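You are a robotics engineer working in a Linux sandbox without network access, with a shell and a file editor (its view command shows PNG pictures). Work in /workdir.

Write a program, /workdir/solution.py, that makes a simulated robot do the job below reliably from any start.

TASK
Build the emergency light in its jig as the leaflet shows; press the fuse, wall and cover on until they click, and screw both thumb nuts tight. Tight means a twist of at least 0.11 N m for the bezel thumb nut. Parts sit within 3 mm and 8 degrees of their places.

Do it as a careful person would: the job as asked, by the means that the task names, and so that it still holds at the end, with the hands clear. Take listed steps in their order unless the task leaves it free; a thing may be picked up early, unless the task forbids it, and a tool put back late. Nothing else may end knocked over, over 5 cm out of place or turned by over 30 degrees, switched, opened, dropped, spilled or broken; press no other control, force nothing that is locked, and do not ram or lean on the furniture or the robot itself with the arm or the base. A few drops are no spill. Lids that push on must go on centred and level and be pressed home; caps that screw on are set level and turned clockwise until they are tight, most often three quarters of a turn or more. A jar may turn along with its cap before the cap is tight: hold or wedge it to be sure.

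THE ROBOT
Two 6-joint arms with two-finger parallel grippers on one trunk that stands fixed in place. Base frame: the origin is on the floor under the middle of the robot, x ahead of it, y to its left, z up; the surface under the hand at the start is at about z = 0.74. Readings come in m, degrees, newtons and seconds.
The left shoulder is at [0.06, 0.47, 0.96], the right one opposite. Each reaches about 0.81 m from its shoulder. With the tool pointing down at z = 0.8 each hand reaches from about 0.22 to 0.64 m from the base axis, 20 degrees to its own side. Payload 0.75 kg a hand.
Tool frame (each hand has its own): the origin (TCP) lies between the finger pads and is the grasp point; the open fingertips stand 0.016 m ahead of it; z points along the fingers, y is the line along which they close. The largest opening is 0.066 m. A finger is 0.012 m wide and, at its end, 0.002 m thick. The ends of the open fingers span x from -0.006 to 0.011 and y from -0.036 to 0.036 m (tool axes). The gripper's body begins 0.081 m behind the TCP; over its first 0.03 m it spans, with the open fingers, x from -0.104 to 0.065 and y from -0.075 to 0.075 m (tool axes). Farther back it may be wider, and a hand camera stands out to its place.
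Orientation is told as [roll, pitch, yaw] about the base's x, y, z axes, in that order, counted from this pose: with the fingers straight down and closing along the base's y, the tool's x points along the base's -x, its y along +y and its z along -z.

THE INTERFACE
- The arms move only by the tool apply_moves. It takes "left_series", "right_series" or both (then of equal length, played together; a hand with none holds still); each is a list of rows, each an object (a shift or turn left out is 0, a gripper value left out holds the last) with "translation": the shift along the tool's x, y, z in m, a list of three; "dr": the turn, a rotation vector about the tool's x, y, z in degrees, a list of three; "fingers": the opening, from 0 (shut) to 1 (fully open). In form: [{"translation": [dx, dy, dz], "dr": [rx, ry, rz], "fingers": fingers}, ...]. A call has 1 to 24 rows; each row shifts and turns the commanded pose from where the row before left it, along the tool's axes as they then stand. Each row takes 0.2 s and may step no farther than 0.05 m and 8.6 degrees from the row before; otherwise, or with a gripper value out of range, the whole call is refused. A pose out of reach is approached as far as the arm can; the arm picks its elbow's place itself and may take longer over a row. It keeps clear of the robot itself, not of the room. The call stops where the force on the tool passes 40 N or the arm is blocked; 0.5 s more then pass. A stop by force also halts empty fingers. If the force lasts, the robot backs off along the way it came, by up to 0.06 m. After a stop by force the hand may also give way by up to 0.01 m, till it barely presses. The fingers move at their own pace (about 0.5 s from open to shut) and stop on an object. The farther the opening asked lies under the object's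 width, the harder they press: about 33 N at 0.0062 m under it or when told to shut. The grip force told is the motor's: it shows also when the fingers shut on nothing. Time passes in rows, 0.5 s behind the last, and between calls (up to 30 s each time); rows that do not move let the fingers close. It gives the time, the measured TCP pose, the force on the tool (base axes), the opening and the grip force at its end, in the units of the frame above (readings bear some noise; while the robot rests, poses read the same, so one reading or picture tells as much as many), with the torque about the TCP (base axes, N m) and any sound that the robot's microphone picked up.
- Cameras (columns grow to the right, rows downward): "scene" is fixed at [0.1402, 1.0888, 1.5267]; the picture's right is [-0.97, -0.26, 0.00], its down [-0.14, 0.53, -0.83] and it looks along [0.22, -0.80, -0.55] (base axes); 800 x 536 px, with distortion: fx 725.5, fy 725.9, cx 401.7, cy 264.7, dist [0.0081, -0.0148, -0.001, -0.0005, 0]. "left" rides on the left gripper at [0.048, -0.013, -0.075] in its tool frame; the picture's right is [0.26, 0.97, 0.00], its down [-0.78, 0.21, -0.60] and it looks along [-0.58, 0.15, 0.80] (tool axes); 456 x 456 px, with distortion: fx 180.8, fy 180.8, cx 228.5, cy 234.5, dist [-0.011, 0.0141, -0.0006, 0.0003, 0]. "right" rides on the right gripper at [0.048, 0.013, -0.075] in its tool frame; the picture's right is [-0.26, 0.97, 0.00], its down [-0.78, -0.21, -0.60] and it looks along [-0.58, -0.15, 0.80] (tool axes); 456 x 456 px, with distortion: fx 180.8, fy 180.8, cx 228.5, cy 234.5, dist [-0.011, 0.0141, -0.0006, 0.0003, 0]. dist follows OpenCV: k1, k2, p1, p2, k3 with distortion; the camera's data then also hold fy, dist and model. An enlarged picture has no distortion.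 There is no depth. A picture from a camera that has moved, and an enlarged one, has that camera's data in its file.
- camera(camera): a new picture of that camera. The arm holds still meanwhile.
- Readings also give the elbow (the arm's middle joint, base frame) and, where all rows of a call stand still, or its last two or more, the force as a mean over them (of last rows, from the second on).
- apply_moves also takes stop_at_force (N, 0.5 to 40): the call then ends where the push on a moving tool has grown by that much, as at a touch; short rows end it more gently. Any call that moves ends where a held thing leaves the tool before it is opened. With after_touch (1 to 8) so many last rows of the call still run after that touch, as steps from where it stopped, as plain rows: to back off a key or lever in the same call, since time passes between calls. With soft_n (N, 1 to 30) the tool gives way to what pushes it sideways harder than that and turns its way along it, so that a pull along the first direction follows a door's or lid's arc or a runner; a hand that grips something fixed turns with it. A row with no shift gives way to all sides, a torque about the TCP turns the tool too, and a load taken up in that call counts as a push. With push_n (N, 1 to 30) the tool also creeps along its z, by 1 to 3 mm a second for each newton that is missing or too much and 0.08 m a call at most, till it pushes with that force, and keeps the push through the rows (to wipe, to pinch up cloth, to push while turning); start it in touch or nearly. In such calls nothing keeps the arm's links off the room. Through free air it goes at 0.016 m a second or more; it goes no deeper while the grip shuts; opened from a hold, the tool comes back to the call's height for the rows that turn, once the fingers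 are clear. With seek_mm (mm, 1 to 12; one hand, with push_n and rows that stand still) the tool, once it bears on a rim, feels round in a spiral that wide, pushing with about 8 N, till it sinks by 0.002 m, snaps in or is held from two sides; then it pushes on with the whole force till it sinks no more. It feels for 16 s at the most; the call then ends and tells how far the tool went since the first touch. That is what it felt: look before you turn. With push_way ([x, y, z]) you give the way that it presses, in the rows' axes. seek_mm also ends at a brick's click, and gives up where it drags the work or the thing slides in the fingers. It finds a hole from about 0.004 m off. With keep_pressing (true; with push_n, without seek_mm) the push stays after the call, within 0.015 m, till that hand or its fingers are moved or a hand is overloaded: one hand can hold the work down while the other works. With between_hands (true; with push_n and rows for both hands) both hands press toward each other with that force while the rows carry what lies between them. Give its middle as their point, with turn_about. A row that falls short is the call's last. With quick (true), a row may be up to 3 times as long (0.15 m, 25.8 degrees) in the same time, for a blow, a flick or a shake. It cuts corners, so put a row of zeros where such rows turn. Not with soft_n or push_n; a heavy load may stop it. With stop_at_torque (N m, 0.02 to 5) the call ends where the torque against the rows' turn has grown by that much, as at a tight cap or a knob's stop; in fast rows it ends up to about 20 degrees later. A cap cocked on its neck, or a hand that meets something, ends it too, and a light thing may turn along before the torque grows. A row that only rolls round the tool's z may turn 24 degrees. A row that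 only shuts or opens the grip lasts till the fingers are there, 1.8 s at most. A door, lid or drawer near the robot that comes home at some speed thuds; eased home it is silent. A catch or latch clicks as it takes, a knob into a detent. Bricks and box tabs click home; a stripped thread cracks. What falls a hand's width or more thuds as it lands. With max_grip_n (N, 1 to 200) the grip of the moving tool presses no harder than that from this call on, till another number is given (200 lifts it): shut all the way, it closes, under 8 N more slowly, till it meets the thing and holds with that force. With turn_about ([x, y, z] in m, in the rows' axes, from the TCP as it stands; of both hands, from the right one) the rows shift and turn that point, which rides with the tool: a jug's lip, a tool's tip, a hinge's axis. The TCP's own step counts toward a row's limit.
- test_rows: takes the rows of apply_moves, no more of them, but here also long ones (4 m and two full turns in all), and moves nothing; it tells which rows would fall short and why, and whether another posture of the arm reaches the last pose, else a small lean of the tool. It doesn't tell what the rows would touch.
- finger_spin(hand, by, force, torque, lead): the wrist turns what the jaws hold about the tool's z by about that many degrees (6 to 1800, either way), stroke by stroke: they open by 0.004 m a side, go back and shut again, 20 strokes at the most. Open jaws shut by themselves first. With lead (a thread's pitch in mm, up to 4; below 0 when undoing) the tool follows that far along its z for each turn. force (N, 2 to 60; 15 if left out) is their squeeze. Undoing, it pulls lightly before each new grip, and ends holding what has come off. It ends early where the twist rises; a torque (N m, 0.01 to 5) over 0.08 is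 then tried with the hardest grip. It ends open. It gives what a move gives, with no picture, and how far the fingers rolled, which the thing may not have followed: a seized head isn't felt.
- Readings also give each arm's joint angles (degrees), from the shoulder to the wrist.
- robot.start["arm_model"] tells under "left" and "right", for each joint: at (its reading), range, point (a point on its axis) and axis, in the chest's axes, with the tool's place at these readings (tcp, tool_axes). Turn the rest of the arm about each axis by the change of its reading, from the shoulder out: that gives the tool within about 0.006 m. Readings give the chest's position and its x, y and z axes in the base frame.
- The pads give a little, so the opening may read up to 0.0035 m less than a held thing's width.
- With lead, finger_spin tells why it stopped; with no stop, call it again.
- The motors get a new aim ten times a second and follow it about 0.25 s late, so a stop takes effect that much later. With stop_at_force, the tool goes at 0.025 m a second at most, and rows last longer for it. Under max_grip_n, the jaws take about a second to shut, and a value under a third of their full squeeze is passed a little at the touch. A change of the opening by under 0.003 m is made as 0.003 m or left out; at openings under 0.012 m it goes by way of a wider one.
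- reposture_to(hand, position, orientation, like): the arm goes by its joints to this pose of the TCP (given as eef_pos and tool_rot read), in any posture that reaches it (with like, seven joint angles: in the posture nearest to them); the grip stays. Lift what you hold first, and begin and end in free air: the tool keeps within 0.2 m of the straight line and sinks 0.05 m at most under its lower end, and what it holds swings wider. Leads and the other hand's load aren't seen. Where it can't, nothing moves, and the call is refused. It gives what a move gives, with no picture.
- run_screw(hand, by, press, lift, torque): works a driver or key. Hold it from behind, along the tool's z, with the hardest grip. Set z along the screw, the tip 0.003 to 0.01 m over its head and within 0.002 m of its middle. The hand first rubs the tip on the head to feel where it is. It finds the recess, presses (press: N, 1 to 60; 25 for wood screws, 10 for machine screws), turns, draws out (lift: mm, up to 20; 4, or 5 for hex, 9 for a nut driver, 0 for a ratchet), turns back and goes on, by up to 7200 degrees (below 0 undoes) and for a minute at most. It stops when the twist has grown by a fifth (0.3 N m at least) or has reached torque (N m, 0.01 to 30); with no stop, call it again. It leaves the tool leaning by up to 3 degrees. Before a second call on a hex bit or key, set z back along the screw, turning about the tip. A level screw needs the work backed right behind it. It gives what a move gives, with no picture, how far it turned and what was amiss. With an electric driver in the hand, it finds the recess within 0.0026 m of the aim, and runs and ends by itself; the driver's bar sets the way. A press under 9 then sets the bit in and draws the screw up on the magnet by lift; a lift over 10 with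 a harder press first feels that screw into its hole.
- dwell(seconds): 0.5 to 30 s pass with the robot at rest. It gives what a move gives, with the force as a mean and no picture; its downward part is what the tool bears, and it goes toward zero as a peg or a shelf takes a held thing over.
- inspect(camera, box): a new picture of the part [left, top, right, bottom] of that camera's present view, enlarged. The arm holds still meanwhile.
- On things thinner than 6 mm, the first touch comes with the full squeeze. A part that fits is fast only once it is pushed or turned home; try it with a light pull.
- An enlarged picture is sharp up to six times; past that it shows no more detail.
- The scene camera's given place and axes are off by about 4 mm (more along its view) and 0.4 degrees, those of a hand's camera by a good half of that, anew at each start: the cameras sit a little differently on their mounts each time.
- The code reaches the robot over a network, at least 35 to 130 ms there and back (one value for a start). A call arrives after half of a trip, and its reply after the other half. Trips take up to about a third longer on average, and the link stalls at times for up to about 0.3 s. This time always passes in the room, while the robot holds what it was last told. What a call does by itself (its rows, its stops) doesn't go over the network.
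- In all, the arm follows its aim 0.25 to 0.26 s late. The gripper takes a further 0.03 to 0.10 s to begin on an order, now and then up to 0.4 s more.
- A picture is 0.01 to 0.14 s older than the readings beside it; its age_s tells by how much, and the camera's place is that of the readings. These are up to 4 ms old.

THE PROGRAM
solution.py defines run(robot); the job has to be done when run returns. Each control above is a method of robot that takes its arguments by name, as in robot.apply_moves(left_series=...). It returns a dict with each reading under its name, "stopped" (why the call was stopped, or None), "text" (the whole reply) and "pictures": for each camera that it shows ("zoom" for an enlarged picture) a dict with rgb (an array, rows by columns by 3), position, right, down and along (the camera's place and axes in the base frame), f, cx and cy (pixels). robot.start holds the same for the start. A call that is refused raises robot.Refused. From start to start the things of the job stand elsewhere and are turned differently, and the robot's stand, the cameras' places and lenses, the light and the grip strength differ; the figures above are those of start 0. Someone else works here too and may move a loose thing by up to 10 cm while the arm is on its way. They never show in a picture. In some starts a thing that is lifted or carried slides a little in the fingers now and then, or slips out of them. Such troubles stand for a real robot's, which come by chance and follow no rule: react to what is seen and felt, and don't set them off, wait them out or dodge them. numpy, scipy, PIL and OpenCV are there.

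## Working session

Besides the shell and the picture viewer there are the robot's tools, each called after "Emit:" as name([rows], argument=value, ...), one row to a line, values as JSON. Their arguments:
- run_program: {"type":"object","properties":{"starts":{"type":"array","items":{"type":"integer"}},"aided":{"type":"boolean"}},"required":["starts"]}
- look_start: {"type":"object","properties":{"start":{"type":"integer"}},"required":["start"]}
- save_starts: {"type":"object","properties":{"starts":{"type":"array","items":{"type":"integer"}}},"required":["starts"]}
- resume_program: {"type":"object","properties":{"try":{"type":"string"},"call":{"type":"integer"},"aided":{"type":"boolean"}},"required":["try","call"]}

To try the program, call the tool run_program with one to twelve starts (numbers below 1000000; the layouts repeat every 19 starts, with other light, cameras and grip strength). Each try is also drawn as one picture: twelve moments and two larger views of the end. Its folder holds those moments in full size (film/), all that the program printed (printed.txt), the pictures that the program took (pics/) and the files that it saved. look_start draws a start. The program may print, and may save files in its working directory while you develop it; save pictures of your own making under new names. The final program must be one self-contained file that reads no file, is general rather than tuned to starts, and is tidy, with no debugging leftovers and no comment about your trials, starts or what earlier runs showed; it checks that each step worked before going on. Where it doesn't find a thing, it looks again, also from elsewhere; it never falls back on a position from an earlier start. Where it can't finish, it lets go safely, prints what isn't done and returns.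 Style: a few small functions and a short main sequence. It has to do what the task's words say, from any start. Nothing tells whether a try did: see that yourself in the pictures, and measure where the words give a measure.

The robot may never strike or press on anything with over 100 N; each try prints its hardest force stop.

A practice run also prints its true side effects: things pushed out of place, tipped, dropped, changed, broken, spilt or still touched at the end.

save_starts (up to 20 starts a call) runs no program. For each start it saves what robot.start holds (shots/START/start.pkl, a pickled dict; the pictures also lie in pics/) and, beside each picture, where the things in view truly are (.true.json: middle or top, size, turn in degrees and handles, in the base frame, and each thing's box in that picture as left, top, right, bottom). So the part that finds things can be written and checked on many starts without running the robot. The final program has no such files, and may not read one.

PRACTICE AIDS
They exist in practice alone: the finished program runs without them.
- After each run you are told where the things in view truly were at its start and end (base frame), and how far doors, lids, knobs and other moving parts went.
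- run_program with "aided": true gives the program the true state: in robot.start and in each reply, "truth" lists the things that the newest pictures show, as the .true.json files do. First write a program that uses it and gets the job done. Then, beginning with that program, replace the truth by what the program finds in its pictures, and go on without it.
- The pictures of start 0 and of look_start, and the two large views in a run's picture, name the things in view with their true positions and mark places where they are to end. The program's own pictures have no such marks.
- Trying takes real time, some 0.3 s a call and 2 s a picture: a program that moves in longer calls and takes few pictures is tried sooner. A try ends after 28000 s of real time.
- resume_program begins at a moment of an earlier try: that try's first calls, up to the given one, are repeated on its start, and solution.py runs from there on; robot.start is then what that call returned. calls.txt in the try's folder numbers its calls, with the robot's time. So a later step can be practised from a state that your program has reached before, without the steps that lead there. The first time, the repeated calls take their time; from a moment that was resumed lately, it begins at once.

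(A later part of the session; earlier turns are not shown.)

```bash
cd /workdir && cat src/f_bench.py src/g_plan.py
```

```text
# ---------------------------------------------------------------- what stands where

TRAY = TABLE + 4
LOOK_NOISE = spread(0.4, 0.15)
MARGINS = (8, 4, 2, 1)


class Thing:
    """A part or fixture: its pose with the doubt in it and, while it is held, its pose in the tool's axes."""

    def __init__(self, name):
        self.name, self.kind = name, KINDS[name.split()[-1]]
        self.shape, self.corners = self.kind.shape, self.kind.shape.corners()
        self.pose = self.cov = self.in_hand = self.level = self.move = None
        self.built, self.clicked, self.missing, self.blanks = name == 'jig', False, False, []

    def lies_at(self, T, level=None, doubt=1.5):
        """Notes that it stands upright near T, on the given level or on an unknown one."""
        self.pose, self.level = pose(*T[:2, 3], level or T[2, 3], yaw_of(T)), level
        self.cov = spread([doubt, doubt, 0.3 if level else 2], [0.2, 0.2, doubt * 50 / max(20, self.corners[:, 0].max())])

    def points(self):
        return moved(self.pose, self.corners)

    def observe(self, view, others, doubt=LOOK_NOISE, needed=0.4):
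        """Corrects the pose by a view; tells how well the shape was met."""
        seen = fit(view, self.shape, self.pose, self.cov + doubt, others)
        record(self.name, view, self.shape, self.pose, seen, others)  #DEV
        if seen.match >= needed:
            self.pose, self.cov = seen.pose, inv(inv(self.cov + doubt) + seen.weight)
        return seen.match


class Relief:
    """The height over the bench of some things at their poses, grown by each of the margins."""

    def __init__(self, poses):
        top = np.full(np.ptp(BENCH, axis=0).astype(int)[::-1], TABLE - 3, np.float32)
        faces = [face for thing, T in poses.items()
                 for face in moved(T, thing.shape.tris if len(thing.shape.tris) else [thing.corners])]
        for face in sorted(faces, key=lambda face: face[:, 2].max()):
            outline = cv2.convexHull((4 * (face[:, :2] - BENCH[0])).astype(np.int32))
            cv2.fillConvexPoly(top, outline, float(face[:, 2].max()), cv2.LINE_8, 2)
        self.grown = {m: cv2.dilate(top, cv2.getStructuringElement(cv2.MORPH_ELLIPSE, (2 * m + 1,) * 2)) for m in MARGINS}

    def headroom(self, points, margin):
        """How far the points could sink before one comes down on something within the margin."""
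        top = self.grown[margin]
        i, j = np.clip((points[:, :2] - BENCH[0]).round().astype(int), 0, np.array(top.shape[::-1]) - 1).T
        return (points[:, 2] - top[j, i]).min()

    def margin(self, points):
        return next((m for m in MARGINS if self.headroom(points, m) > m / 2), 0)


class Bench:
    """Both arms, and all that they have found."""

    def __init__(self, robot):
        self.arms = [Arm(robot, 'left'), Arm(robot, 'right')]
        self.things = {name: Thing(name) for name in ['jig', 'leaflet', 'nests', *STEPS]}

    def known(self, *but):
        return [thing for thing in self.things.values() if thing.pose is not None and thing not in but]

    def seat(self, part):
        """Where a part is to end, by the pose of what it goes on."""
        base = self.things[STEPS[part].base]
        return (base.pose if base.built else self.seat(base.name)) @ STEPS[part].seat

    def relief(self, but, built=()):
        """The bench without one thing, as it will be when the named parts are built in too."""
        poses = {thing: self.seat(thing.name) if thing.name in built else thing.pose for thing in self.known(but)}
        return Relief(poses)

    def around(self, *things):
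        """The shapes that may hide the given things."""
        near = [t for t in self.known(*things) if norm((t.pose - things[0].pose)[:2, 3]) < 170 and t.name != 'leaflet']
        return sum((t.shape.at(t.pose).hiding_only() for t in near), NOTHING)

    def travel(self, arm, goal, opening=None):
        """Takes the hand up, across and down to the goal, clear of all things, after the other hand has made way."""
        for other in self.arms:
            if other is not arm and norm((other.tcp - parking(other))[:3, 3]) > 60:
                self.cross(other, parking(other))
        self.cross(arm, goal, opening)

    def cross(self, arm, goal, opening=None):
        relief, start = self.relief(arm.held), arm.tcp
        points = np.vstack(hand_points(max(arm.gap, opening or 0)))
        if arm.held:
            points = np.r_[points, moved(arm.held.in_hand, arm.held.corners)]
        floor = TABLE + (30 if len(self.known()) > 3 else 130)
        for height in np.arange(min(start[2, 3], goal[2, 3]), 1200, 15):
            ends = [arm.chain.within_reach(raised(T, max(height - T[2, 3], 0))) for T in (start, goal)]
            path = np.linspace(arm.chain.inverse(ends[0], arm.q + arm.offsets), arm.chain.posture(ends[1]), 25)
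            swept = np.vstack([moved(arm.chain.forward(q)[0], points) for q in path])
            if relief.headroom(swept, 8) > 22 and swept[:, 2].min() > floor:
                break
        if ends[0][2, 3] > start[2, 3] + 2:
            arm.line(ends[0], 30)
        arm.regain_aim()
        arm.swing(ends[1], opening)
        if ends[1][2, 3] > goal[2, 3] + 2:
            arm.line(goal, 30)

    def view_of(self, arm, point, distance, turn=0., lean=0.):
        self.travel(arm, arm.viewpoint(np.array(point, float), distance, turn, lean), 66)

    def survey(self, arm, spots):
        """Views of the bench around the spots, each with the joint angles that it was taken at."""
        views = []
        for x, y in spots:
            self.view_of(arm, (x, y, TRAY), 290, -0.8 * arm.chain.bearing((x, y)))
            for box in ([48, 10, 238, 200], [218, 10, 408, 200]):
                views.append((arm.zoom(box), arm, arm.q))
        return views


def parking(arm):
    return tool(300, np.sign(arm.chain.shoulder[1]) * 420, 980)


# ---------------------------------------------------------------- finding things

def best_views(views, T, count=2):
    """The views that have the pose T nearest to their middle."""
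    def offside(view):
        return abs(view.pixels(moved(inv(view.camera) @ T, [0, 0, 10])) - view.size / 2).max()
    return sorted((view for view in views if offside(view) < 225), key=offside)[:count]


def locate(bench, survey, thing, yaws=None, needed=0.42):
    """Finds a thing in the survey, and takes its edges out of it."""
    def trial(score, T):
        thing.lies_at(T, doubt=2.5)
        matches = [thing.observe(view, bench.around(thing), spread(1, 0.3)) for view in best_views(survey.views, T)]
        return max(matches, default=0), score, thing.pose, thing.cov

    found = survey.search(thing.shape, yaws or (0, 1 if thing.kind.period == ROUND else thing.kind.period), 3)
    trials = [trial(score, T) for score, T in found]
    log('locate', thing.name, [(round(float(m), 2), round(float(s), 2), *T[:3, 3].round().tolist()) for m, s, T, _ in trials])  #DEV
    match, _, thing.pose, thing.cov = max(trials, key=lambda t: t[0] + t[1])
    if match < needed:
        thing.pose = None
    else:
        survey.erase(thing.points())
    return thing.pose is not None


def sight(arm, q, view, thing, doubt, others=NOTHING):
    """Fits a thing in a view and keeps that for the calibration."""
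    seen = fit(view, thing.shape, thing.pose, doubt, others)
    record('sight ' + thing.name, view, thing.shape, thing.pose, seen, others)  #DEV
    if seen.match > 0.42 and seen.points > 60:
        arm.sightings.append((q, thing, seen._replace(pose=inv(view.camera) @ seen.pose)))


def find_jig(bench, arm, spots):
    """The jig's pose as the arm sees it before its readings are corrected."""
    jig = bench.things['jig']
    for x, y in spots:
        bench.view_of(arm, (x, y, TRAY), 330)
        view = arm.zoom([88, 0, 368, 280])
        fits = [fit(view, jig.shape, T @ pose(yaw=turn), spread([5, 5, 12], 4))
                for _, T in Survey([view]).search(jig.shape, (0, 180), 2) for turn in (0, 180)]
        log('jig', [round(float(f.match), 2) for f in fits])  #DEV
        seen = max(fits, key=lambda f: f.match)
        if seen.match > 0.52:
            arm.sightings.append((arm.q, jig, seen._replace(pose=inv(view.camera) @ seen.pose)))
            return seen.pose
    raise Mishap('the jig is not to be seen')


def learn_arms(bench):
    """Finds the jig, and from several views of it and of the fingers the errors in each arm's readings."""
    jig = bench.things['jig']
    spots = [(x, y) for y in (-30, -170, 110) for x in (490, 390, 590)]
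    for count, arm in enumerate(bench.arms, 1):
        jig.lies_at(find_jig(bench, arm, spots), TABLE)
        for opening in (16, 66):
            arm.release(opening)
            view = arm.zoom([128, 130, 328, 330])
            view.camera, view.fingers = np.eye(4), NOTHING
            arm.finger_fits.append(fit(view, finger_shape(arm.gap), inv(arm.told_mount), spread(2.5, 0.3)))
        for distance, turn, lean in [(260, 0, 0), (300, 0, -10), (220, -70, 0), (170, 0, 30), (200, 70, 0), (200, 130, 0)]:
            calibrate(bench.arms[:count])
            bench.view_of(arm, jig.pose[:3, 3] + (0, 0, 12), distance, turn, lean)
            view = arm.look(jig.points(), 20)
            sight(arm, arm.q, view, jig, spread(4, 1.5))
        calibrate(bench.arms[:count])
        spots.insert(0, jig.pose[:2, 3])


def find_kit(bench, survey):
    """Finds the tray of small parts by the pattern that they stand in."""
    things, nests, yaw = {name: bench.things[name] for name in KIT}, bench.things['nests'], yaw_of(bench.things['jig'].pose)
    pattern = sum((things[name].shape.at(pose(x, y)) for name, (x, y, _) in KIT.items()), NOTHING)
    for yaws in ((yaw - 25, yaw + 25), (yaw + 25, yaw + 335)):
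        for _, T in survey.search(pattern + nests.shape, yaws, 4, fine=True):
            fits = [fit(view, pattern, T, spread([3, 3, 2], [0.4, 0.4, 1.5])) for view in best_views(survey.views, T, 3)]
            seen = max(fits, key=lambda f: f.match * min(f.points, 500), default=None)
            log('kit', [(round(float(f.match), 2), f.points) for f in fits], T[:3, 3], yaw_of(T))  #DEV
            if seen and seen.match > 0.38:
                nests.lies_at(seen.pose, TRAY)
                for name, (x, y, _) in KIT.items():
                    things[name].lies_at(nests.pose @ pose(x, y), TRAY)
                    survey.erase(things[name].points())
                return


def find_leaflet(bench, views):
    """Finds the leaflet, which stands behind the jig, by its lower edge."""
    leaflet, jig = bench.things['leaflet'], bench.things['jig'].pose
    behind = Survey(views, jig[:2, 3] + np.array([[-100, -450], [400, 450]]))
    found = behind.search(leaflet.shape, (yaw_of(jig) - 21, yaw_of(jig) + 21), 12)
    log('leaflet', [(round(float(s), 2), *(inv(jig) @ T)[:2, 3].round().tolist(), round(yaw_of(T))) for s, T in found])  #DEV
    leaflet.lies_at(next((T for _, T in found if 130 < (inv(jig) @ T)[1, 3] < 280), jig @ pose(0, 150)), TABLE)


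def survey_all(bench, shift=0):
    shots = []
    for arm, (inner, outer) in zip(bench.arms[::-1], [(-130, -360), (100, 310)]):
        spots = [(620, inner), (470, inner), (320, inner), (320, outer), (470, outer), (620, outer)]
        shots += bench.survey(arm, np.add(spots, shift))
    return shots


def take_stock(bench):
    """Looks the bench over for all the parts."""
    shots = survey_all(bench)
    checkpoint('shots', bench, shots)  #DEV
    sort_out(bench, shots)


def sort_out(bench, shots):
    things, views = bench.things, [view for view, _, _ in shots]
    survey = Survey(views)
    survey.erase(things['jig'].points())
    for name in ('chassis', 'wall', 'cover'):
        locate(bench, survey, things[name])
    find_kit(bench, survey)
    for thing in bench.known(things['jig'], things['nests']):
        thing.level = TRAY
        for view, arm, q in shots:
            if best_views([view], thing.pose):
                sight(arm, q, view, thing, spread(2, [0.3, 0.3, 1]), bench.around(thing))
    calibrate(bench.arms)
    for view, arm, q in shots:
        view.camera = arm.chain.forward(q + arm.offsets)[0] @ arm.mount
    find_leaflet(bench, views)
    survey = Survey(views)
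    for thing in bench.known():
        thing.lies_at(thing.pose, thing.level)
        survey.erase(thing.points())
    for name in ('sink', 'bezel', 'left cup', 'right cup', 'left led', 'right led', 'lens'):
        locate(bench, survey, things[name])


def find_again(bench, thing):
    """Looks for a thing around its last place, and then all over the bench."""
    last, thing.pose = thing.pose, None
    for shift in ([] if last is None else [None]) + [30, -30]:
        if shift is None:
            arm = min(bench.arms, key=lambda arm: norm(arm.chain.shoulder - last[:3, 3]))
            shots = bench.survey(arm, last[:2, 3] + [(60, 0), (-60, 0)])
        else:
            shots = survey_all(bench, shift)
        checkpoint('again%d' % SPY.n, bench, shots)  #DEV
        survey = Survey([view for view, _, _ in shots])
        for points in [other.points() for other in bench.known()] + thing.blanks[1:]:
            survey.erase(points)
        if locate(bench, survey, thing):
            thing.missing = False
            return
        raise GiveUp()  #DEV
    raise Mishap(f'the {thing.name} is not to be seen')


# ---------------------------------------------------------------- choosing arm and grasp

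Grasp = namedtuple('Grasp', 'tool width cost')
Move = namedtuple('Move', 'cost arm grasp ends')
NO_MOVE = Move(np.inf, None, None, ())
DETOUR = 10


def opening_for(grasp):
    return min(max(grasp.width + 8, 13), 66)


def grasps(thing, holds):
    """The tool poses (part's axes) that hold the part and keep it off the gripper's body and camera."""
    for x, y, z, turn, width, cost in holds:
        for flip in (0,) if thing.kind.period == ROUND else (0, 180):
            for lean in range(-30, 51, 5):
                G = tool(x, y, z + 5 * np.sin(np.radians(abs(lean))), turn + flip, lean) @ inv(PINCH)
                P = moved(inv(G), thing.corners)
                if P[:, 2].min() > -76 and norm(P - (48, 0, -75), axis=1).min() > 24:
                    yield Grasp(G, width, cost + ((lean - 10) / 20) ** 2)


def all_moves(bench, thing, holds=None):
    return sorted((Move(grasp.cost, arm, grasp, ()) for arm in bench.arms for grasp in grasps(thing, holds or thing.kind.holds)),
                  key=lambda move: move.cost)


def strain(arm, T, opening, rise, relief):
    """How awkward it is for the arm to come down to T from that much higher."""
    stretch = max(arm.chain.stretch(T), arm.chain.stretch(raised(T, rise)))
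    if stretch > REACH:
        return np.inf
    fingers, back = (relief.margin(moved(T, points)) for points in hand_points(opening))
    if not fingers or back < 4:
        return np.inf
    q = arm.chain.posture(T)
    spare = np.minimum(q - arm.offsets - arm.chain.limits[:, 0], arm.chain.limits[:, 1] - q + arm.offsets)
    if (spare < (10, 2, 10, 70, 10, 10)).any() or q[4] < 18:
        return np.inf
    return max(stretch - 565, 0) / 15 + 5 / fingers ** 1.5 + 3 * (back < 8) + (q[5] / 130) ** 2 + 3 / spare[1]


def extended(moves, thing, T, rise, relief, only_best=False):
    """The moves, cheapest first, each with one more end: the part at T or turned so that it looks the same."""
    found = [NO_MOVE]
    for move in moves:
        if move.cost >= (min(m.cost for m in found) if only_best else np.inf):
            break
        ends = [T @ pose(yaw=turn) for turn in range(0, 360, thing.kind.period)]
        costs = [strain(move.arm, end @ move.grasp.tool, opening_for(move.grasp), rise, relief) for end in ends]
        found.append(move._replace(cost=move.cost + min(costs), ends=move.ends + (ends[np.argmin(costs)],)))
    return sorted(found, key=lambda move: move.cost)


def fetching_cost(bench, thing, relief):
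    return extended(all_moves(bench, thing), thing, thing.pose, 20, relief, True)[0].cost


def free_places(bench, thing):
    """Bare places between the arms where the part could be put down, those nearest to both first."""
    views = bench.survey(bench.arms[0], [(350, 70)]) + bench.survey(bench.arms[1], [(350, -70)])
    room = Survey([view for view, _, _ in views]).room()
    low, high = thing.corners.min(0), thing.corners.max(0)
    foot = np.mgrid[low[0]:high[0]:9j, low[1]:high[1]:5j, 0:1].reshape(3, -1).T
    shoulders = np.array([arm.chain.shoulder[:2] for arm in bench.arms])
    for x, y in sorted(np.mgrid[280:480:12, -200:201:12].reshape(2, -1).T, key=lambda p: norm(p - shoulders, axis=1).max()):
        for yaw in range(0, thing.kind.period, 30):
            P = moved(pose(x, y, 0, yaw), foot)
            if P[:, 0].min() > 275 and room[tuple((P[:, :2] - BENCH[0]).astype(int).T[::-1])].min() > 12:
                yield pose(x, y, TABLE + 2, yaw)


def plan(bench, thing):
    """The next move of a part: straight to its seat, or to a place from where it can be brought there when it is due."""
    now, due = bench.relief(thing), bench.relief(thing, list(STEPS)[:list(STEPS).index(thing.name)])
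    moves = all_moves(bench, thing)
    seating = extended(moves, thing, bench.seat(thing.name), STEPS[thing.name].drop + 10, due)
    direct = extended(seating, thing, thing.pose, 20, due, True)[0]
    best, price = direct._replace(ends=direct.ends[::-1]), direct.cost - DETOUR
    if price > seating[0].cost:
        fetching = extended(moves, thing, thing.pose, 20, now)
        places = list(free_places(bench, thing))
        for place in places[::1 + len(places) // 80]:
            first = extended(fetching, thing, place, 20, now, True)[0]
            second = extended(seating, thing, place, 20, due, True)[0] if first.cost < price else NO_MOVE
            if first.cost + second.cost < price:
                best, price = first, first.cost + second.cost
    if best.arm is None:
        raise Mishap(f'no arm can bring the {thing.name} to its place')
    log('PLAN', thing.name, best.arm.side, 'cost %.1f' % best.cost, 'direct %.1f' % direct.cost, 'lean', round(np.degrees(np.arcsin(-best.grasp.tool[2, 0]))),  #DEV
        'grasp', (best.grasp.tool @ PINCH)[:3, 3], round(yaw_of(best.grasp.tool @ pose(rot=DOWN))), 'to', best.ends[1][:3, 3], round(yaw_of(best.ends[1])),  #DEV
        'stretch', [round(best.arm.chain.stretch(e @ best.grasp.tool)) for e in best.ends],  #DEV
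        'room', [[due.margin(moved(e @ best.grasp.tool, p)) for p in hand_points(opening_for(best.grasp))] for e in best.ends])  #DEV
    return best


def plan_strokes(bench, nut):
    """The arm and grasp that turn a nut in the longest strokes, and the nut's poses at both ends of a stroke."""
    relief, best = bench.relief(nut), NO_MOVE
    for move in all_moves(bench, nut):
        middle = pose(*nut.pose[:3, 3], move.arm.chain.bearing(nut.pose[:3, 3]))
        for half in (60, 45, 30, 20):
            if move.cost + 150 / half < best.cost:
                turned = [middle @ pose(yaw=turn) for turn in (half, -half, 0)]
                worst = max(strain(move.arm, T @ move.grasp.tool, opening_for(move.grasp), 20, relief) for T in turned)
                best = min(best, move._replace(cost=move.cost + 150 / half + worst, ends=turned[:2]), key=lambda m: m.cost)
    if best.arm is None:
        raise Mishap(f'no arm can turn the {nut.name}')
    log('STROKES', nut.name, best.arm.side, 'cost %.1f' % best.cost, 'lean', round(np.degrees(np.arcsin(-best.grasp.tool[2, 0]))), yaw_of(inv(best.ends[1]) @ best.ends[0]))  #DEV
    return best


def in_the_shade(bench, part):
    """The loose parts that the hands could hardly reach once this one is built in."""
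    near = [t for t in bench.known(bench.things[part])
            if t.name in STEPS and not t.built and norm((t.pose - bench.seat(part))[:2, 3]) < 260]
    return [t for t in near
            if fetching_cost(bench, t, bench.relief(t, [part])) > fetching_cost(bench, t, bench.relief(t)) + DETOUR]
```

```bash
cd /workdir && cat src/h_work.py src/i_main.py dev/harness.py dev/exp18.py dev/mk.sh
```

```text
# ---------------------------------------------------------------- looking at the work

FRAME = ('jig', 'chassis', 'wall', 'cover', 'sink')
FIRM_HOLD = spread([0.5, 0.25, 0.5], [0.7, 1, 0.7])
LOOSE_HOLD = spread([3, 0.5, 4], [2, 6, 2])


def look_at(bench, arm, thing, doubt=0.):
    """Looks whether a thing lies where it is thought to, and notes just where."""
    view = arm.look(thing.points(), 8 + 2 * doubt)
    return thing.observe(view, bench.around(thing), LOOK_NOISE + spread([doubt, doubt, 0], [0, 0, doubt])) >= 0.4


def look_at_work(bench, arm, points, afresh=False):
    """A view of the points, by which the jig with all that is built in it is put right for this arm's posture."""
    view, jig = arm.look(points, 25 if afresh else 12), bench.things['jig']
    built = [thing for thing in bench.known() if thing.built]
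    shape = sum(((t.shape if t.name in FRAME else t.shape.hiding_only()).at(inv(jig.pose) @ t.pose) for t in built), NOTHING)
    held = arm.held.shape.at(arm.tcp @ arm.held.in_hand) if arm.held else NOTHING
    guess = pose(*jig.pose[:2, 3], TABLE, yaw_of(jig.pose)) if afresh else jig.pose
    doubt = spread([2.5, 2.5, 1.2], [0.3, 0.3, 1]) if afresh else spread([0.7, 0.7, 0.5], [0.15, 0.15, 0.4])
    seen = fit(view, shape, guess, carried(doubt, inv(guess) @ pose(*np.mean(points, 0))), held)
    record('work', view, shape, guess, seen, held)  #DEV
    if seen.match > 0.3:
        shift = seen.pose @ inv(jig.pose)
        for thing in built:
            thing.pose = shift @ thing.pose
    return view, seen.match > 0.3 and seen.points > 100


def look_at_held(bench, arm, view):
    """Corrects where the part sits in the fingers, be it where it was or slid a little."""
    thing = arm.held
    thing.pose, frame = arm.tcp @ thing.in_hand, inv(thing.in_hand) @ PINCH
    fits = [fit(view, thing.shape, thing.pose, carried(cov, frame), bench.around(thing)) for cov in (FIRM_HOLD, LOOSE_HOLD)]
    seen = fits[int(fits[1].match > fits[0].match + 0.06)]
    record('held ' + thing.name, view, thing.shape, thing.pose, seen, bench.around(thing))  #DEV
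    log('   held', [round(float(f.match), 2) for f in fits], untwist(inv(thing.pose) @ fits[1].pose))  #DEV
    if seen.match > 0.3:
        thing.pose, thing.in_hand = seen.pose, inv(arm.tcp) @ seen.pose


def look_at_seated(bench, arm, thing):
    """Notes how a part sits that has just been let go; gives its shift and turn from the seat, or None if it is not seen."""
    thing.built = False
    view, _ = look_at_work(bench, arm, thing.points())
    seat, others = bench.seat(thing.name), bench.around(thing)
    turn = pose(yaw=round(yaw_of(inv(seat) @ thing.pose) / thing.kind.period) * thing.kind.period)
    fits = [fit(view, thing.shape, seat, spread([0.4, 0.4, 0.5], 0.7), others),
            fit(view, thing.shape, raised(seat, 3), spread([0.5, 0.5, 4], 1.5), others),
            fit(view, thing.shape, thing.pose @ inv(turn), spread(1.5, 3), others)]
    seen = max(fits, key=lambda f: f.match + 0.05 * (f is fits[0]))
    record('seated ' + thing.name, view, thing.shape, seat, seen, others)  #DEV
    log('   seated', [(round(float(f.match), 2), untwist(inv(seat) @ f.pose)) for f in fits])  #DEV
    log('   truth', truth_of(thing), truth_of(bench.things['chassis']))  #DEV
    thing.pose, thing.cov, thing.built = seen.pose, spread(0.5, 0.7), True
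    return untwist(inv(seat) @ seen.pose) if seen.match > 0.36 else None


# ---------------------------------------------------------------- picking up and putting down

def reach_for(bench, thing, move):
    """Brings the open fingers down on both sides of a part."""
    arm, grasp, tip = move.arm, move.grasp, PINCH[:3, 3]
    thing.pose = move.ends[0]
    depth = thing.corners[:, 2].max() - (grasp.tool @ PINCH)[2, 3]

    def hold(height=0.):
        return raised(thing.pose @ grasp.tool, height)

    bench.travel(arm, hold(depth + 40), 66)
    if not look_at(bench, arm, thing, 3) and not look_at(bench, arm, thing, 8):
        thing.missing = True
        thing.blanks.append(thing.points())
        raise Mishap(f'the {thing.name} is not where it was')
    relief, openings = bench.relief(thing), [min(opening_for(grasp) + more, 66) for more in (10, 5, 0)]
    opening = max(openings, key=lambda gap: min(relief.margin(moved(hold(), hand_points(gap)[0])), 4))
    for attempt in range(4):
        arm.line(hold(min(depth, 20) + 8), opening=opening, touching=attempt > 0)
        look_at(bench, arm, thing, attempt)
        arm.settle(hold(min(depth, 20) + 6), tip, 1.2, 4)
        arm.line(hold(0.5), 10)
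        log('   down', opening, gap_between(hold() @ PINCH, arm.tcp @ PINCH))  #DEV
        if (arm.tcp - hold())[2, 3] < 5:
            arm.settle(hold(), tip, 0.9, 1.2, tries=3)
            look_at(bench, arm, thing)
            return
    raise Mishap(f'the fingers do not get down beside the {thing.name}')


def pick(bench, thing, move):
    arm, grasp = move.arm, move.grasp
    reach_for(bench, thing, move)
    slip = untwist(inv(arm.tcp @ PINCH) @ thing.pose @ grasp.tool @ PINCH)
    arm.clamp()
    log('  gripped', thing.name, 'gap %.1f' % arm.gap, 'width', grasp.width, 'slip', slip, arm.reply[arm.side + '_grip_force'])  #DEV
    if not -4.5 < arm.gap - grasp.width < 2.5:
        raise Mishap(f'the fingers missed the {thing.name}')
    thing.in_hand = PINCH @ twist(slip * [1, 0, 1, 0, 1, 0]) @ inv(grasp.tool @ PINCH)
    arm.held, thing.move, thing.blanks = thing, move, []


def let_go(arm):
    thing, arm.held = arm.held, None
    arm.press(0, PINCH[:3, 3])
    thing.pose = arm.tcp @ thing.in_hand
    arm.release(opening_for(thing.move.grasp))
    arm.line(raised(arm.tcp, 35), 12, touching=True)


def set_down(bench, move):
    arm, thing, place = move.arm, move.arm.held, move.ends[1]
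    bench.travel(arm, raised(place, 25) @ inv(thing.in_hand))
    look_at_held(bench, arm, arm.look(moved(arm.tcp @ thing.in_hand, thing.corners)))
    arm.line(raised(place, 9) @ inv(thing.in_hand))
    arm.settle(raised(place, 8) @ inv(thing.in_hand), thing.in_hand[:3, 3], 2, 5, 80)
    arm.line(raised(place, -6) @ inv(thing.in_hand), 4)
    let_go(arm)
    thing.lies_at(thing.pose)
    if not look_at(bench, arm, thing, 1):
        thing.missing = True
        raise Mishap(f'the {thing.name} did not stay where it was put')


def insert(bench, move):
    """Brings the held part down into its seat; where it lands on a rim, it is lifted and aimed anew."""
    arm, thing = move.arm, move.arm.held
    step, size = STEPS[thing.name], max(thing.corners[:, 0].max(), 20)
    turn = pose(yaw=yaw_of(inv(bench.seat(thing.name)) @ move.ends[1]))

    def goal(height):
        return raised(bench.seat(thing.name) @ turn, height) @ inv(thing.in_hand)

    def height():
        log('    at', gap_between(bench.seat(thing.name) @ turn, arm.tcp @ thing.in_hand), arm.reply[arm.side + '_ft_force'])  #DEV
        return (arm.tcp @ thing.in_hand - bench.seat(thing.name))[2, 3]

    def look(afresh=False):
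        mouth = moved(raised(bench.seat(thing.name), step.entry), thing.corners * [1, 1, 0])
        view, seen = look_at_work(bench, arm, np.r_[moved(arm.tcp @ thing.in_hand, thing.corners), mouth], afresh)
        look_at_held(bench, arm, view)
        return seen

    bench.travel(arm, goal(step.drop + 22))
    if not look(afresh=True):
        bench.travel(arm, pose(-75) @ goal(step.drop + 40))
        look(afresh=True)
        bench.travel(arm, goal(step.drop + 22))
    if step.drop > step.entry + 5:
        arm.line(goal(step.drop + 6))
        arm.settle(goal(step.drop + 5), thing.in_hand[:3, 3], 1.2, 4, size)
    inward, clicks = pose(*0.7 * unit((arm.chain.shoulder - arm.tcp[:3, 3])[:2])), arm.clicks
    for attempt in range(8):
        arm.line(goal(step.entry + 7), 10, touching=attempt > 0)
        look()
        arm.settle(goal(step.entry + 4), thing.in_hand[:3, 3], 1.1, 3, size, 1)
        arm.wiggle(inward @ goal(step.entry - 6), 8, 1.3 + 0.15 * attempt)
        if height() < step.entry - (1.3 if thing.name in PRESSES else 2.5):
            break
    else:
        raise Mishap(f'the {thing.name} does not go in')
    with suppress(Mishap):
        if height() > 1:
            arm.wiggle(goal(-4), step.entry - 1, 0.5, 1 + (step.entry > 12), touching=True)
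        for force in (5, 8):
            if height() > 1.5:
                arm.press(force, PINCH[:3, 3])
        if thing.name == 'fuse' and arm.clicks == clicks:
            arm.press_to_click(PINCH[:3, 3])
    log('  INSERT', thing.name, height(), 'attempt', attempt)  #DEV
    thing.built = True
    let_go(arm)
    thing.clicked = arm.clicks > clicks


def press_home(bench, thing):
    """Presses on the middle of a part, harder and harder, until it clicks."""
    move = extended(all_moves(bench, thing, PRESSES[thing.name]), thing, thing.pose, 20, bench.relief(thing), True)[0]
    if move.arm is None:
        raise Mishap(f'no arm can press the {thing.name}')
    arm, tip, spot, gap = move.arm, PINCH[:3, 3], inv(thing.pose) @ move.ends[0] @ move.grasp.tool, move.grasp.width
    bench.travel(arm, raised(thing.pose @ spot, 25), gap)
    look_at_work(bench, arm, thing.points(), afresh=True)
    arm.line(raised(thing.pose @ spot, 10))
    arm.settle(raised(thing.pose @ spot, 9), tip, 1.2, 3)
    arm.line(raised(thing.pose @ spot, 0 if gap else -4), 4)
    clicks = arm.clicks
    if gap:
        arm.clamp(outward=True)
        log('    spread', arm.gap, gap_between(thing.pose @ spot @ PINCH, arm.tcp @ PINCH))  #DEV
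    arm.press_to_click(tip)
    arm.press(0, tip)
    arm.release()
    arm.line(raised(arm.tcp, 30), 12, touching=True)
    thing.clicked |= arm.clicks > clicks
    return arm


def screw_down(bench, nut):
    """Turns a nut in strokes about its stud, until it is down and the twist has grown by more than makes it tight."""
    move = plan_strokes(bench, nut)
    arm, first, sweep = move.arm, yaw_of(move.ends[0]), yaw_of(inv(move.ends[1]) @ move.ends[0])
    yaws, lead, twists = np.linspace(first, first - sweep, 1 + int(sweep / 7.5)), np.zeros(3), []

    def hold(yaw, height=0.):
        return pose(*(nut.pose[:3, 3] + lead + (0, 0, height)), yaw) @ move.grasp.tool

    nut.lies_at(nut.pose)
    reach_for(bench, nut, move)
    for stroke in range(int(8 * 360 / sweep)):
        miss = gap_between(hold(first) @ PINCH, arm.tcp @ PINCH)[:3] + lead
        if stroke:
            arm.clamp()
        arm.trace([hold(yaw, -1.5) for yaw in yaws[1:]], touching=True)
        twists.append(arm.reply[arm.side + '_moment'][2])
        force = arm.reply[arm.side + '_grip_force'], arm.gap  #DEV
        arm.release(opening_for(move.grasp))
        lead -= 0.5 * miss
        arm.trace([hold(yaw) for yaw in yaws[-2::-1]], touching=True)
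        if stroke % 2:
            look_at(bench, arm, nut, 0.5)
        left = (nut.pose - bench.seat(nut.name))[2, 3] + THREAD
        log('  stroke', stroke, 'twist', twists[-1], 'left %.1f' % left, 'miss', miss, force)  #DEV
        if left < 2 and min(twists[-3:]) > np.percentile(twists, 25) + TIGHT:
            return arm.line(raised(arm.tcp, 35), 12, touching=True)
    raise Mishap(f'the {nut.name} does not get tight')


# ---------------------------------------------------------------- the job

def move_nearer(bench, thing, move):
    pick(bench, thing, move)
    set_down(bench, move)


def fetch(bench, thing):
    """Gets a part into the hand that can seat it, after the parts that it would put out of reach have been moved."""
    for lost in [t for t in bench.things.values() if t.missing or (t is thing and t.pose is None)]:
        find_again(bench, lost)
    for other in in_the_shade(bench, thing.name):
        move_nearer(bench, other, plan(bench, other))
    for _ in range(3):
        move = plan(bench, thing)
        if at_seat(bench, thing, move):
            return pick(bench, thing, move)
        move_nearer(bench, thing, move)
    raise Mishap(f'the {thing.name} cannot be brought within reach')


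def at_seat(bench, thing, move):
    return norm((move.ends[1] - bench.seat(thing.name))[:3, 3]) < 15


def check_seat(bench, thing):
    """Sees that a part sits in its place, and presses it home if it is one that clicks."""
    off = look_at_seated(bench, thing.move.arm, thing)
    for _ in range(3):
        if thing.name in PRESSES and off is not None and (off[2] > 1.1 or (off[2] > 0.6 and not thing.clicked)):
            off = look_at_seated(bench, press_home(bench, thing), thing)
    log('RESULT', thing.name, off, thing.clicked)  #DEV
    if off is None or norm(off[:3]) > 2.7 or norm(off[3:]) > 6:
        thing.built, thing.missing = thing.clicked, off is None and not thing.clicked
        raise Mishap(f'the {thing.name} does not sit in its place')


def fit_part(bench, thing):
    """Takes a part from wherever it is, in a hand or on the bench, to its seat."""
    for arm in bench.arms:
        if arm.held and not (arm.held is thing and at_seat(bench, thing, thing.move)):
            set_down(bench, arm.held.move)
    if not thing.built:
        if all(arm.held is None for arm in bench.arms):
            fetch(bench, thing)
        checkpoint('held ' + thing.name, bench)  #DEV
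        insert(bench, thing.move)
    check_seat(bench, thing)


def back_off(bench):
    """After a mishap: notes what has been dropped, frees the empty fingers and lifts the hands."""
    for arm in bench.arms:
        thing = arm.held
        if thing and arm.gap < thing.move.grasp.width / 3:
            thing.pose, thing.missing, arm.held = arm.tcp @ thing.in_hand, True, None
            log('DROPPED', thing.name, thing.pose[:3, 3])  #DEV
        with suppress(Mishap):
            if not arm.held:
                arm.release()
            if arm.tcp[2, 3] < 950:
                arm.line(raised(arm.tcp, 40), 12, touching=True)


def persist(bench, step, *things):
    """Tries a step again and again; tells whether it came off."""
    for _ in range(6):
        try:
            step(bench, *things)
            return True
        except Mishap as trouble:
            print(trouble)
            log('MISHAP', trouble)  #DEV
            back_off(bench)
    return False


def clear_away(bench):
    for arm in bench.arms:
        bench.cross(arm, parking(arm))


# ================================================================ DEV HARNESS
import pickle, time, signal, traceback, sys, os, json
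np.set_printoptions(precision=2, suppress=True, linewidth=220)
LOG = open('log.txt', 'a')
SPY = None
RECORDS = []


def log(*a):
    LOG.write(' '.join(map(str, ['[%d %.0f]' % (SPY.n, SPY.clock) if SPY else '', *a])) + '\n'); LOG.flush()


def record(name, view, shape, before, seen, others):
    if name.startswith('sight') and not os.environ.get('ALLREC'):
        return
    d = untwist(inv(before) @ seen.pose)
    k = len(RECORDS)
    RECORDS.append(name)
    log('  fit#%d %s m=%.2f n=%d d=%s' % (k, name, seen.match, seen.points, d))
    os.makedirs('fits', exist_ok=True)
    to = inv(view.camera)
    P, _ = edge_points(view, shape, to @ seen.pose, others.at(to))
    with open('fits/%04d.pkl' % k, 'wb') as f:
        pickle.dump(dict(name=name, n=SPY.n if SPY else 0, jpg=cv2.imencode('.jpg', view.rgb, [1, 93])[1], f=view.f, centre=view.centre,
                         camera=view.camera, before=before, pose=seen.pose, match=seen.match,
                         uv=view.pixels(moved(to @ seen.pose, P)).astype(np.float32), gap=getattr(view, 'gap', None),
                         mount=getattr(view, 'mount', None), scene=getattr(view, 'scene', None)), f)


def checkpoint(tag, bench, shots=None):
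    arms = [dict({k: v for k, v in vars(a).items() if k not in ('robot', 'chain', 'sightings', 'finger_fits', 'held', 'reply', 'lens')},
                 held=a.held and a.held.name, chain=vars(a.chain), lens={k: v for k, v in a.lens.items() if k != 'rgb'},
                 reply={k: v for k, v in a.reply.items() if k != 'pictures'},
                 sightings=[(q, t.name, tuple(s)) for q, t, s in a.sightings], finger_fits=[tuple(s) for s in a.finger_fits]) for a in bench.arms]
    things = {n: {k: v for k, v in vars(t).items() if k not in ('kind', 'shape', 'corners')} for n, t in bench.things.items()}
    for d in things.values():
        m = d.get('move')
        d['move'] = m and (m.cost, bench.arms.index(m.arm), tuple(m.grasp), m.ends)
    sh = [(dict(rgb=v.rgb, f=v.f, cx=v.centre[0], cy=v.centre[1]), v.camera, vars(v.fingers), bench.arms.index(a), q) for v, a, q in shots or []]
    things['$'] = {k: v for k, v in vars(bench).items() if k not in ('arms', 'things')}
    pickle.dump((arms, things, sh, SPY.n, dict(SPY.truth)), open('ck_%s.pkl' % tag.replace(' ', '_'), 'wb'))
    log('CHECKPOINT', tag, 'call', SPY.n)


def restore(path, robot):
    arms, things, sh, n, truth = pickle.load(open(path, 'rb'))
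    b = Bench.__new__(Bench)
    b.things, b.arms = {}, []
    vars(b).update(things.pop('$', {}))
    for name, d in things.items():
        b.things[name] = Thing(name)
        vars(b.things[name]).update(d)
    for d in arms:
        a = Arm.__new__(Arm)
        vars(a).update(dict(clicks=0, opening=66, sag=np.zeros(6)), **d)
        a.robot, a.held, a.chain = robot, d['held'] and b.things[d['held']], Chain.__new__(Chain)
        vars(a.chain).update(d['chain'])
        a.sightings, a.finger_fits = [(q, b.things[t], Fit(*s)) for q, t, s in d['sightings']], [Fit(*s) for s in d['finger_fits']]
        if not hasattr(a, 'told_shift'):
            read = camera_pose(a.lens) @ inv(a.told_mount)
            a.told_mount = pose(*CAMERA_PLACE[a.side], rot=a.told_mount[:3, :3])
            a.told_shift = (camera_pose(a.lens) - read @ a.told_mount)[:3, 3]
        b.arms.append(a)
    for t in b.things.values():
        t.move = t.move and Move(t.move[0], b.arms[t.move[1]], Grasp(*t.move[2]), t.move[3])
    if robot:
        robot.n, robot.truth = n, truth
    return b, [(View(p, c, Shape(**f)), b.arms[i], q) for p, c, f, i, q in sh], truth


TRUE = {'chassis': 'light chassis', 'sink': 'heat sink', 'lens': 'lamp lens', 'cup': 'reflector cup', 'led': 'led module', 'bezel': 'lens bezel',
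        'red contact': 'red battery contact', 'black contact': 'black battery contact', 'relay': 'changeover relay', 'board': 'charger board',
        'capacitor': 'capacitor', 'switch': 'switch panel', 'socket': 'socket panel', 'wall': 'housing wall', 'cover': 'lamp cover', 'fuse': 'fuse', 'nut': 'nut', 'jig': 'jig'}


def truth_of(thing):
    key = TRUE.get(thing.name) or TRUE[thing.name.split()[-1]]
    c = [t for t in SPY.last.get('truth') or [] if key in t['name']]
    if c:
        t = min(c, key=lambda t: norm(np.array(t['centre'][:2]) * 1000 - thing.pose[:2, 3]))
        return np.array(t['centre']) * 1000, 'yaw', t['yaw'], 'tilt', t.get('tilt'), t['foot_top_z']


class Timeout(BaseException):
    pass


def _alarm(*a):
    raise Timeout()


class Spy:
    def __init__(s, robot):
        s.r, s.n, s.start, s.Refused, s.t0, s.truth, s.clock, s.last = robot, 0, robot.start, robot.Refused, time.time(), {}, 0, robot.start
        s.see(robot.start)

    def see(s, r):
        for t in r.get('truth') or []:
            s.truth[(t['name'], tuple(t['centre']))] = dict(t, call=s.n)

    def __getattr__(s, name):
        if name.startswith('__'):
        f = getattr(s.r, name)

        def call(**k):
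            if time.time() - s.t0 > LIMIT:
                raise Timeout()
            s.n += 1
            r = f(**k)
            s.clock = r.get('clock', s.clock)
            s.last = r
            s.see(r)
            extra = [l for l in r['text'].split('\n') if not l.startswith(('clock', 'left_', 'right_', 'chest', 'left joints', 'right joints', 'truth', 'stops so far'))]
            if (extra and name != 'inspect') or r.get('heard'):
                log('TEXT', name, extra, repr(r.get('heard')))
            return r
        return call


_run = globals().get('run')


def run(robot):
    global SPY
    signal.signal(signal.SIGALRM, _alarm)
    signal.alarm(LIMIT + 60)
    SPY = spy = Spy(robot)
    try:
        dev_run(spy)
    except Timeout:
        print('WATCHDOG')
        traceback.print_exc(file=LOG)
    except Exception:
        traceback.print_exc(file=LOG)
        print('Trace', traceback.format_exc()[-300:])
    signal.alarm(0)
    LOG.flush()
    print('END calls', spy.n, 'clock', spy.clock, 'real', round(time.time() - spy.t0), 'cpu', round(time.process_time()))
LIMIT=4800
class GiveUp(Exception): pass
def print(*a):
    if a and str(a[0]).startswith(('END','WATCH','Trace','SKIP')): sys.stdout.write(' '.join(map(str,a))+'\n')
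def dev_run(robot):
    bench=Bench(robot)
    learn_arms(bench)
    take_stock(bench)
    log('STOCK missing',[n for n,t in bench.things.items() if t.pose is None])
    checkpoint('stock',bench)
    skipped=[]
    for part in STEPS:
        thing=bench.things[part]
        checkpoint(part,bench)
        try:
            ok=persist(bench,fit_part,thing)
        except GiveUp:
            ok=False
        if not ok:
            log('SKIP',part); skipped.append(part)
            if any(a.held for a in bench.arms) or part in ('chassis','wall','cover','sink'): break
            for t in bench.things.values():
                if t.missing: t.pose,t.missing=None,False
    else:
        checkpoint('screw',bench)
        for part in ('left nut','right nut'):
            if bench.things[part].built and not persist(bench,screw_down,bench.things[part]): skipped.append('tight '+part)
        clear_away(bench)
    print('SKIP',skipped)
#!/bin/bash
# mk.sh experiment.py : builds a dev solution.py
cd /workdir; cat src/*.py dev/harness.py $1 > solution.py; python -c "import ast;ast.parse(open('solution.py').read())"
```

View /workdir/start0/pics/000_scene.png

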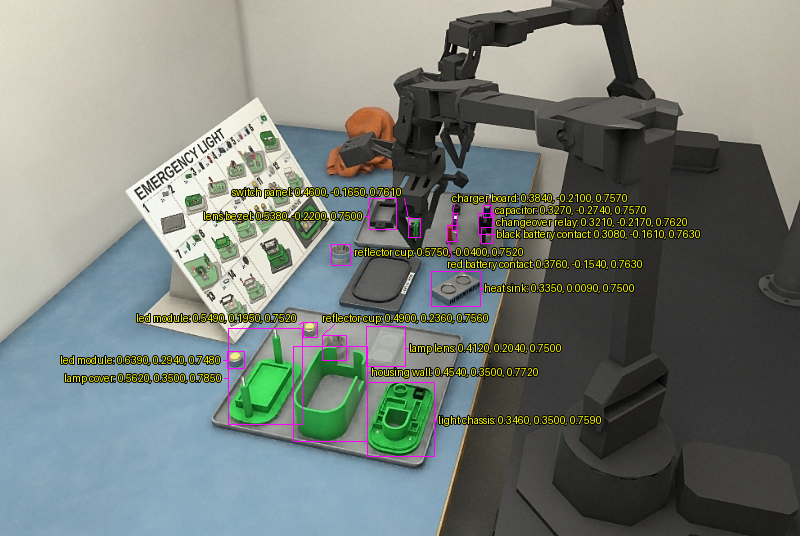

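```bash
cd /workdir && ls runs | tail -30 && ls runs/034_start21 && cat dev/lib2.py dev/l.sh dev/v2.py && cat dev/exp24.py
```

```text
026_start0
027_start0
028_start0
029_start0
030_start0
031_start0
032_start0
033_start0
034_start19
034_start21
034_start23
034_start24
034_start27
034_start28
034_start29
034_start31
034_start32
034_start34
034_start35
034_start37
035_start21
036_start21
037_start21
038_start21
039_start0
039_start21
039_start23
039_start24
040_start21
041_start21
calls.txt
ck_bezel.pkl
ck_black_contact.pkl
ck_board.pkl
ck_capacitor.pkl
ck_chassis.pkl
ck_cover.pkl
ck_fuse.pkl
ck_held_bezel.pkl
ck_held_black_contact.pkl
ck_held_board.pkl
ck_held_capacitor.pkl
ck_held_chassis.pkl
ck_held_cover.pkl
ck_held_fuse.pkl
ck_held_left_cup.pkl
ck_held_left_led.pkl
ck_held_left_nut.pkl
ck_held_lens.pkl
ck_held_red_contact.pkl
ck_held_relay.pkl
ck_held_right_cup.pkl
ck_held_right_led.pkl
ck_held_right_nut.pkl
ck_held_sink.pkl
ck_held_socket.pkl
ck_held_switch.pkl
ck_held_wall.pkl
ck_left_cup.pkl
ck_left_led.pkl
ck_left_nut.pkl
ck_lens.pkl
ck_red_contact.pkl
ck_relay.pkl
ck_right_cup.pkl
ck_right_led.pkl
ck_right_nut.pkl
ck_screw.pkl
ck_shots.pkl
ck_sink.pkl
ck_socket.pkl
ck_stock.pkl
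ck_switch.pkl
ck_wall.pkl
film
film.png
fits
log.txt
pics
printed.txt
solution.py
import os,glob
os.makedirs('/tmp/w',exist_ok=True);os.chdir('/tmp/w')
for f in sorted(glob.glob('/workdir/src/*.py')): exec(compile(open(f).read(),f,'exec'))
exec(open('/workdir/dev/harness.py').read())
exec('\n'.join(open('/workdir/dev/lib.py').read().split('\n')[2:]))
QUIET=False
def log(*a):
    if not QUIET: print(*a)
def record(*a): pass
def checkpoint(*a): pass
def fitpic(run,k,size=300,gamma=.7,dots=True):
    d=pickle.load(open(glob.glob(f'/workdir/runs/{run}/fits/%04d.pkl'%k)[0],'rb'));im=(255*(cv2.imdecode(d['jpg'],1)/255.)**gamma).astype(np.uint8)
    s=size/456;im=cv2.resize(im,(size,size),interpolation=cv2.INTER_AREA if s<1 else cv2.INTER_CUBIC)
    if dots:
        for u in (d['uv']+.5)*s-.5: cv2.circle(im,(int(u[0]*16),int(u[1]*16)),9,(255,0,255),-1,cv2.LINE_AA,4)
    cv2.putText(im,'%d %s %.2f'%(k,d['name'],d['match']),(3,12),0,.42,(255,255,0));return im
def loadfit(path):
    d=pickle.load(open(path,'rb'))
    v=View(dict(rgb=cv2.imdecode(d['jpg'],1),f=d['f'],cx=d['centre'][0],cy=d['centre'][1]),d['camera'])
    return v,d
def fits_named(pred,runs='034_*'):
    out=[]
    for r in sorted(glob.glob('/workdir/runs/'+runs)):
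        for l in open(r+'/log.txt'):
            if 'fit#' in l:
                k=int(l.split('fit#')[1].split()[0]); name=l.split('fit#')[1].split(' ',1)[1].split(' m=')[0]; m=float(l.split(' m=')[1].split()[0]); n=int(l[1:].split()[0])
                if pred(name,m,n): out.append((r.split('/')[-1],k,name,m,n,r+'/fits/%04d.pkl'%k))
    return out
#!/bin/bash
# l.sh run from to [extra grep -v]
grep -v "CHECKPOINT\|${4:-fit#\|settle}" /workdir/runs/$1/log.txt | sed 's/array(//g; s/  */ /g' | uniq | cut -c1-260 | awk -F'[][ ]' -v a=$2 -v b=$3 '$2>=a && $2<=b'
import sys
exec(open('/workdir/dev/lib2.py').read())
size=int(sys.argv[2]) if len(sys.argv)>2 else 440
grid([fitpic('034_start'+a.split(':')[0] if '_' not in a else a.split(':')[0],abs(int(a.split(':')[1])),size,dots=int(a.split(':')[1])>0) for a in sys.argv[1].split(',')],int(sys.argv[3]) if len(sys.argv)>3 else 3)
LIMIT=900
class GiveUp(Exception): pass
RNG=np.random.default_rng(1)
def trials(bench,thing,n):
    move=thing.move; arm=move.arm
    step, size = STEPS[thing.name], max(thing.corners[:, 0].max(), 20)
    turn = pose(yaw=yaw_of(inv(bench.seat(thing.name)) @ move.ends[1]))
    def goal(height): return raised(bench.seat(thing.name) @ turn, height) @ inv(thing.in_hand)
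    def height(tag=''):
        log('    at',tag, gap_between(raised(bench.seat(thing.name),step.entry) @ turn, arm.tcp @ thing.in_hand))
        return (arm.tcp @ thing.in_hand - bench.seat(thing.name))[2, 3]
    def look(afresh=False):
        mouth = moved(raised(bench.seat(thing.name), step.entry), thing.corners * [1, 1, 0])
        view, seen = look_at_work(bench, arm, np.r_[moved(arm.tcp @ thing.in_hand, thing.corners), mouth], afresh)
        look_at_held(bench, arm, view)
    bench.travel(arm, goal(step.drop + 22)); look(True)
    log('TRIALS',thing.name,'bearing',arm.chain.bearing(arm.tcp[:3,3]))
    for k in range(n):
        tip=thing.in_hand[:3,3]
        arm.line(goal(step.entry + 7), 10); look()
        arm.settle(goal(step.entry + 4), tip, 1.1, 3, size, 1)
        if k%2==0:
            inward=pose(*0.7 * unit((arm.chain.shoulder - arm.tcp[:3, 3])[:2]))
            arm.wiggle(inward @ goal(step.entry - 6), 8, 1.3)
            height('A landed')
        else:
            arm.line(goal(step.entry-1),3)
            height('B landed')
        arm.rock(goal(step.entry),tip)
        height('ROCKED')
        arm.press(0,tip)
        arm.line(goal(step.entry+16),8,touching=True)
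def dev_run(robot):
    bench,_,_=restore('/workdir/runs/034_start21/ck_held_chassis.pkl',robot)
    T=bench.things
    trials(bench,T['chassis'],10)
    persist(bench,fit_part,T['chassis'])
    for n in ('relay','capacitor'):
        fetch(bench,T[n]); trials(bench,T[n],10); persist(bench,fit_part,T[n])
```

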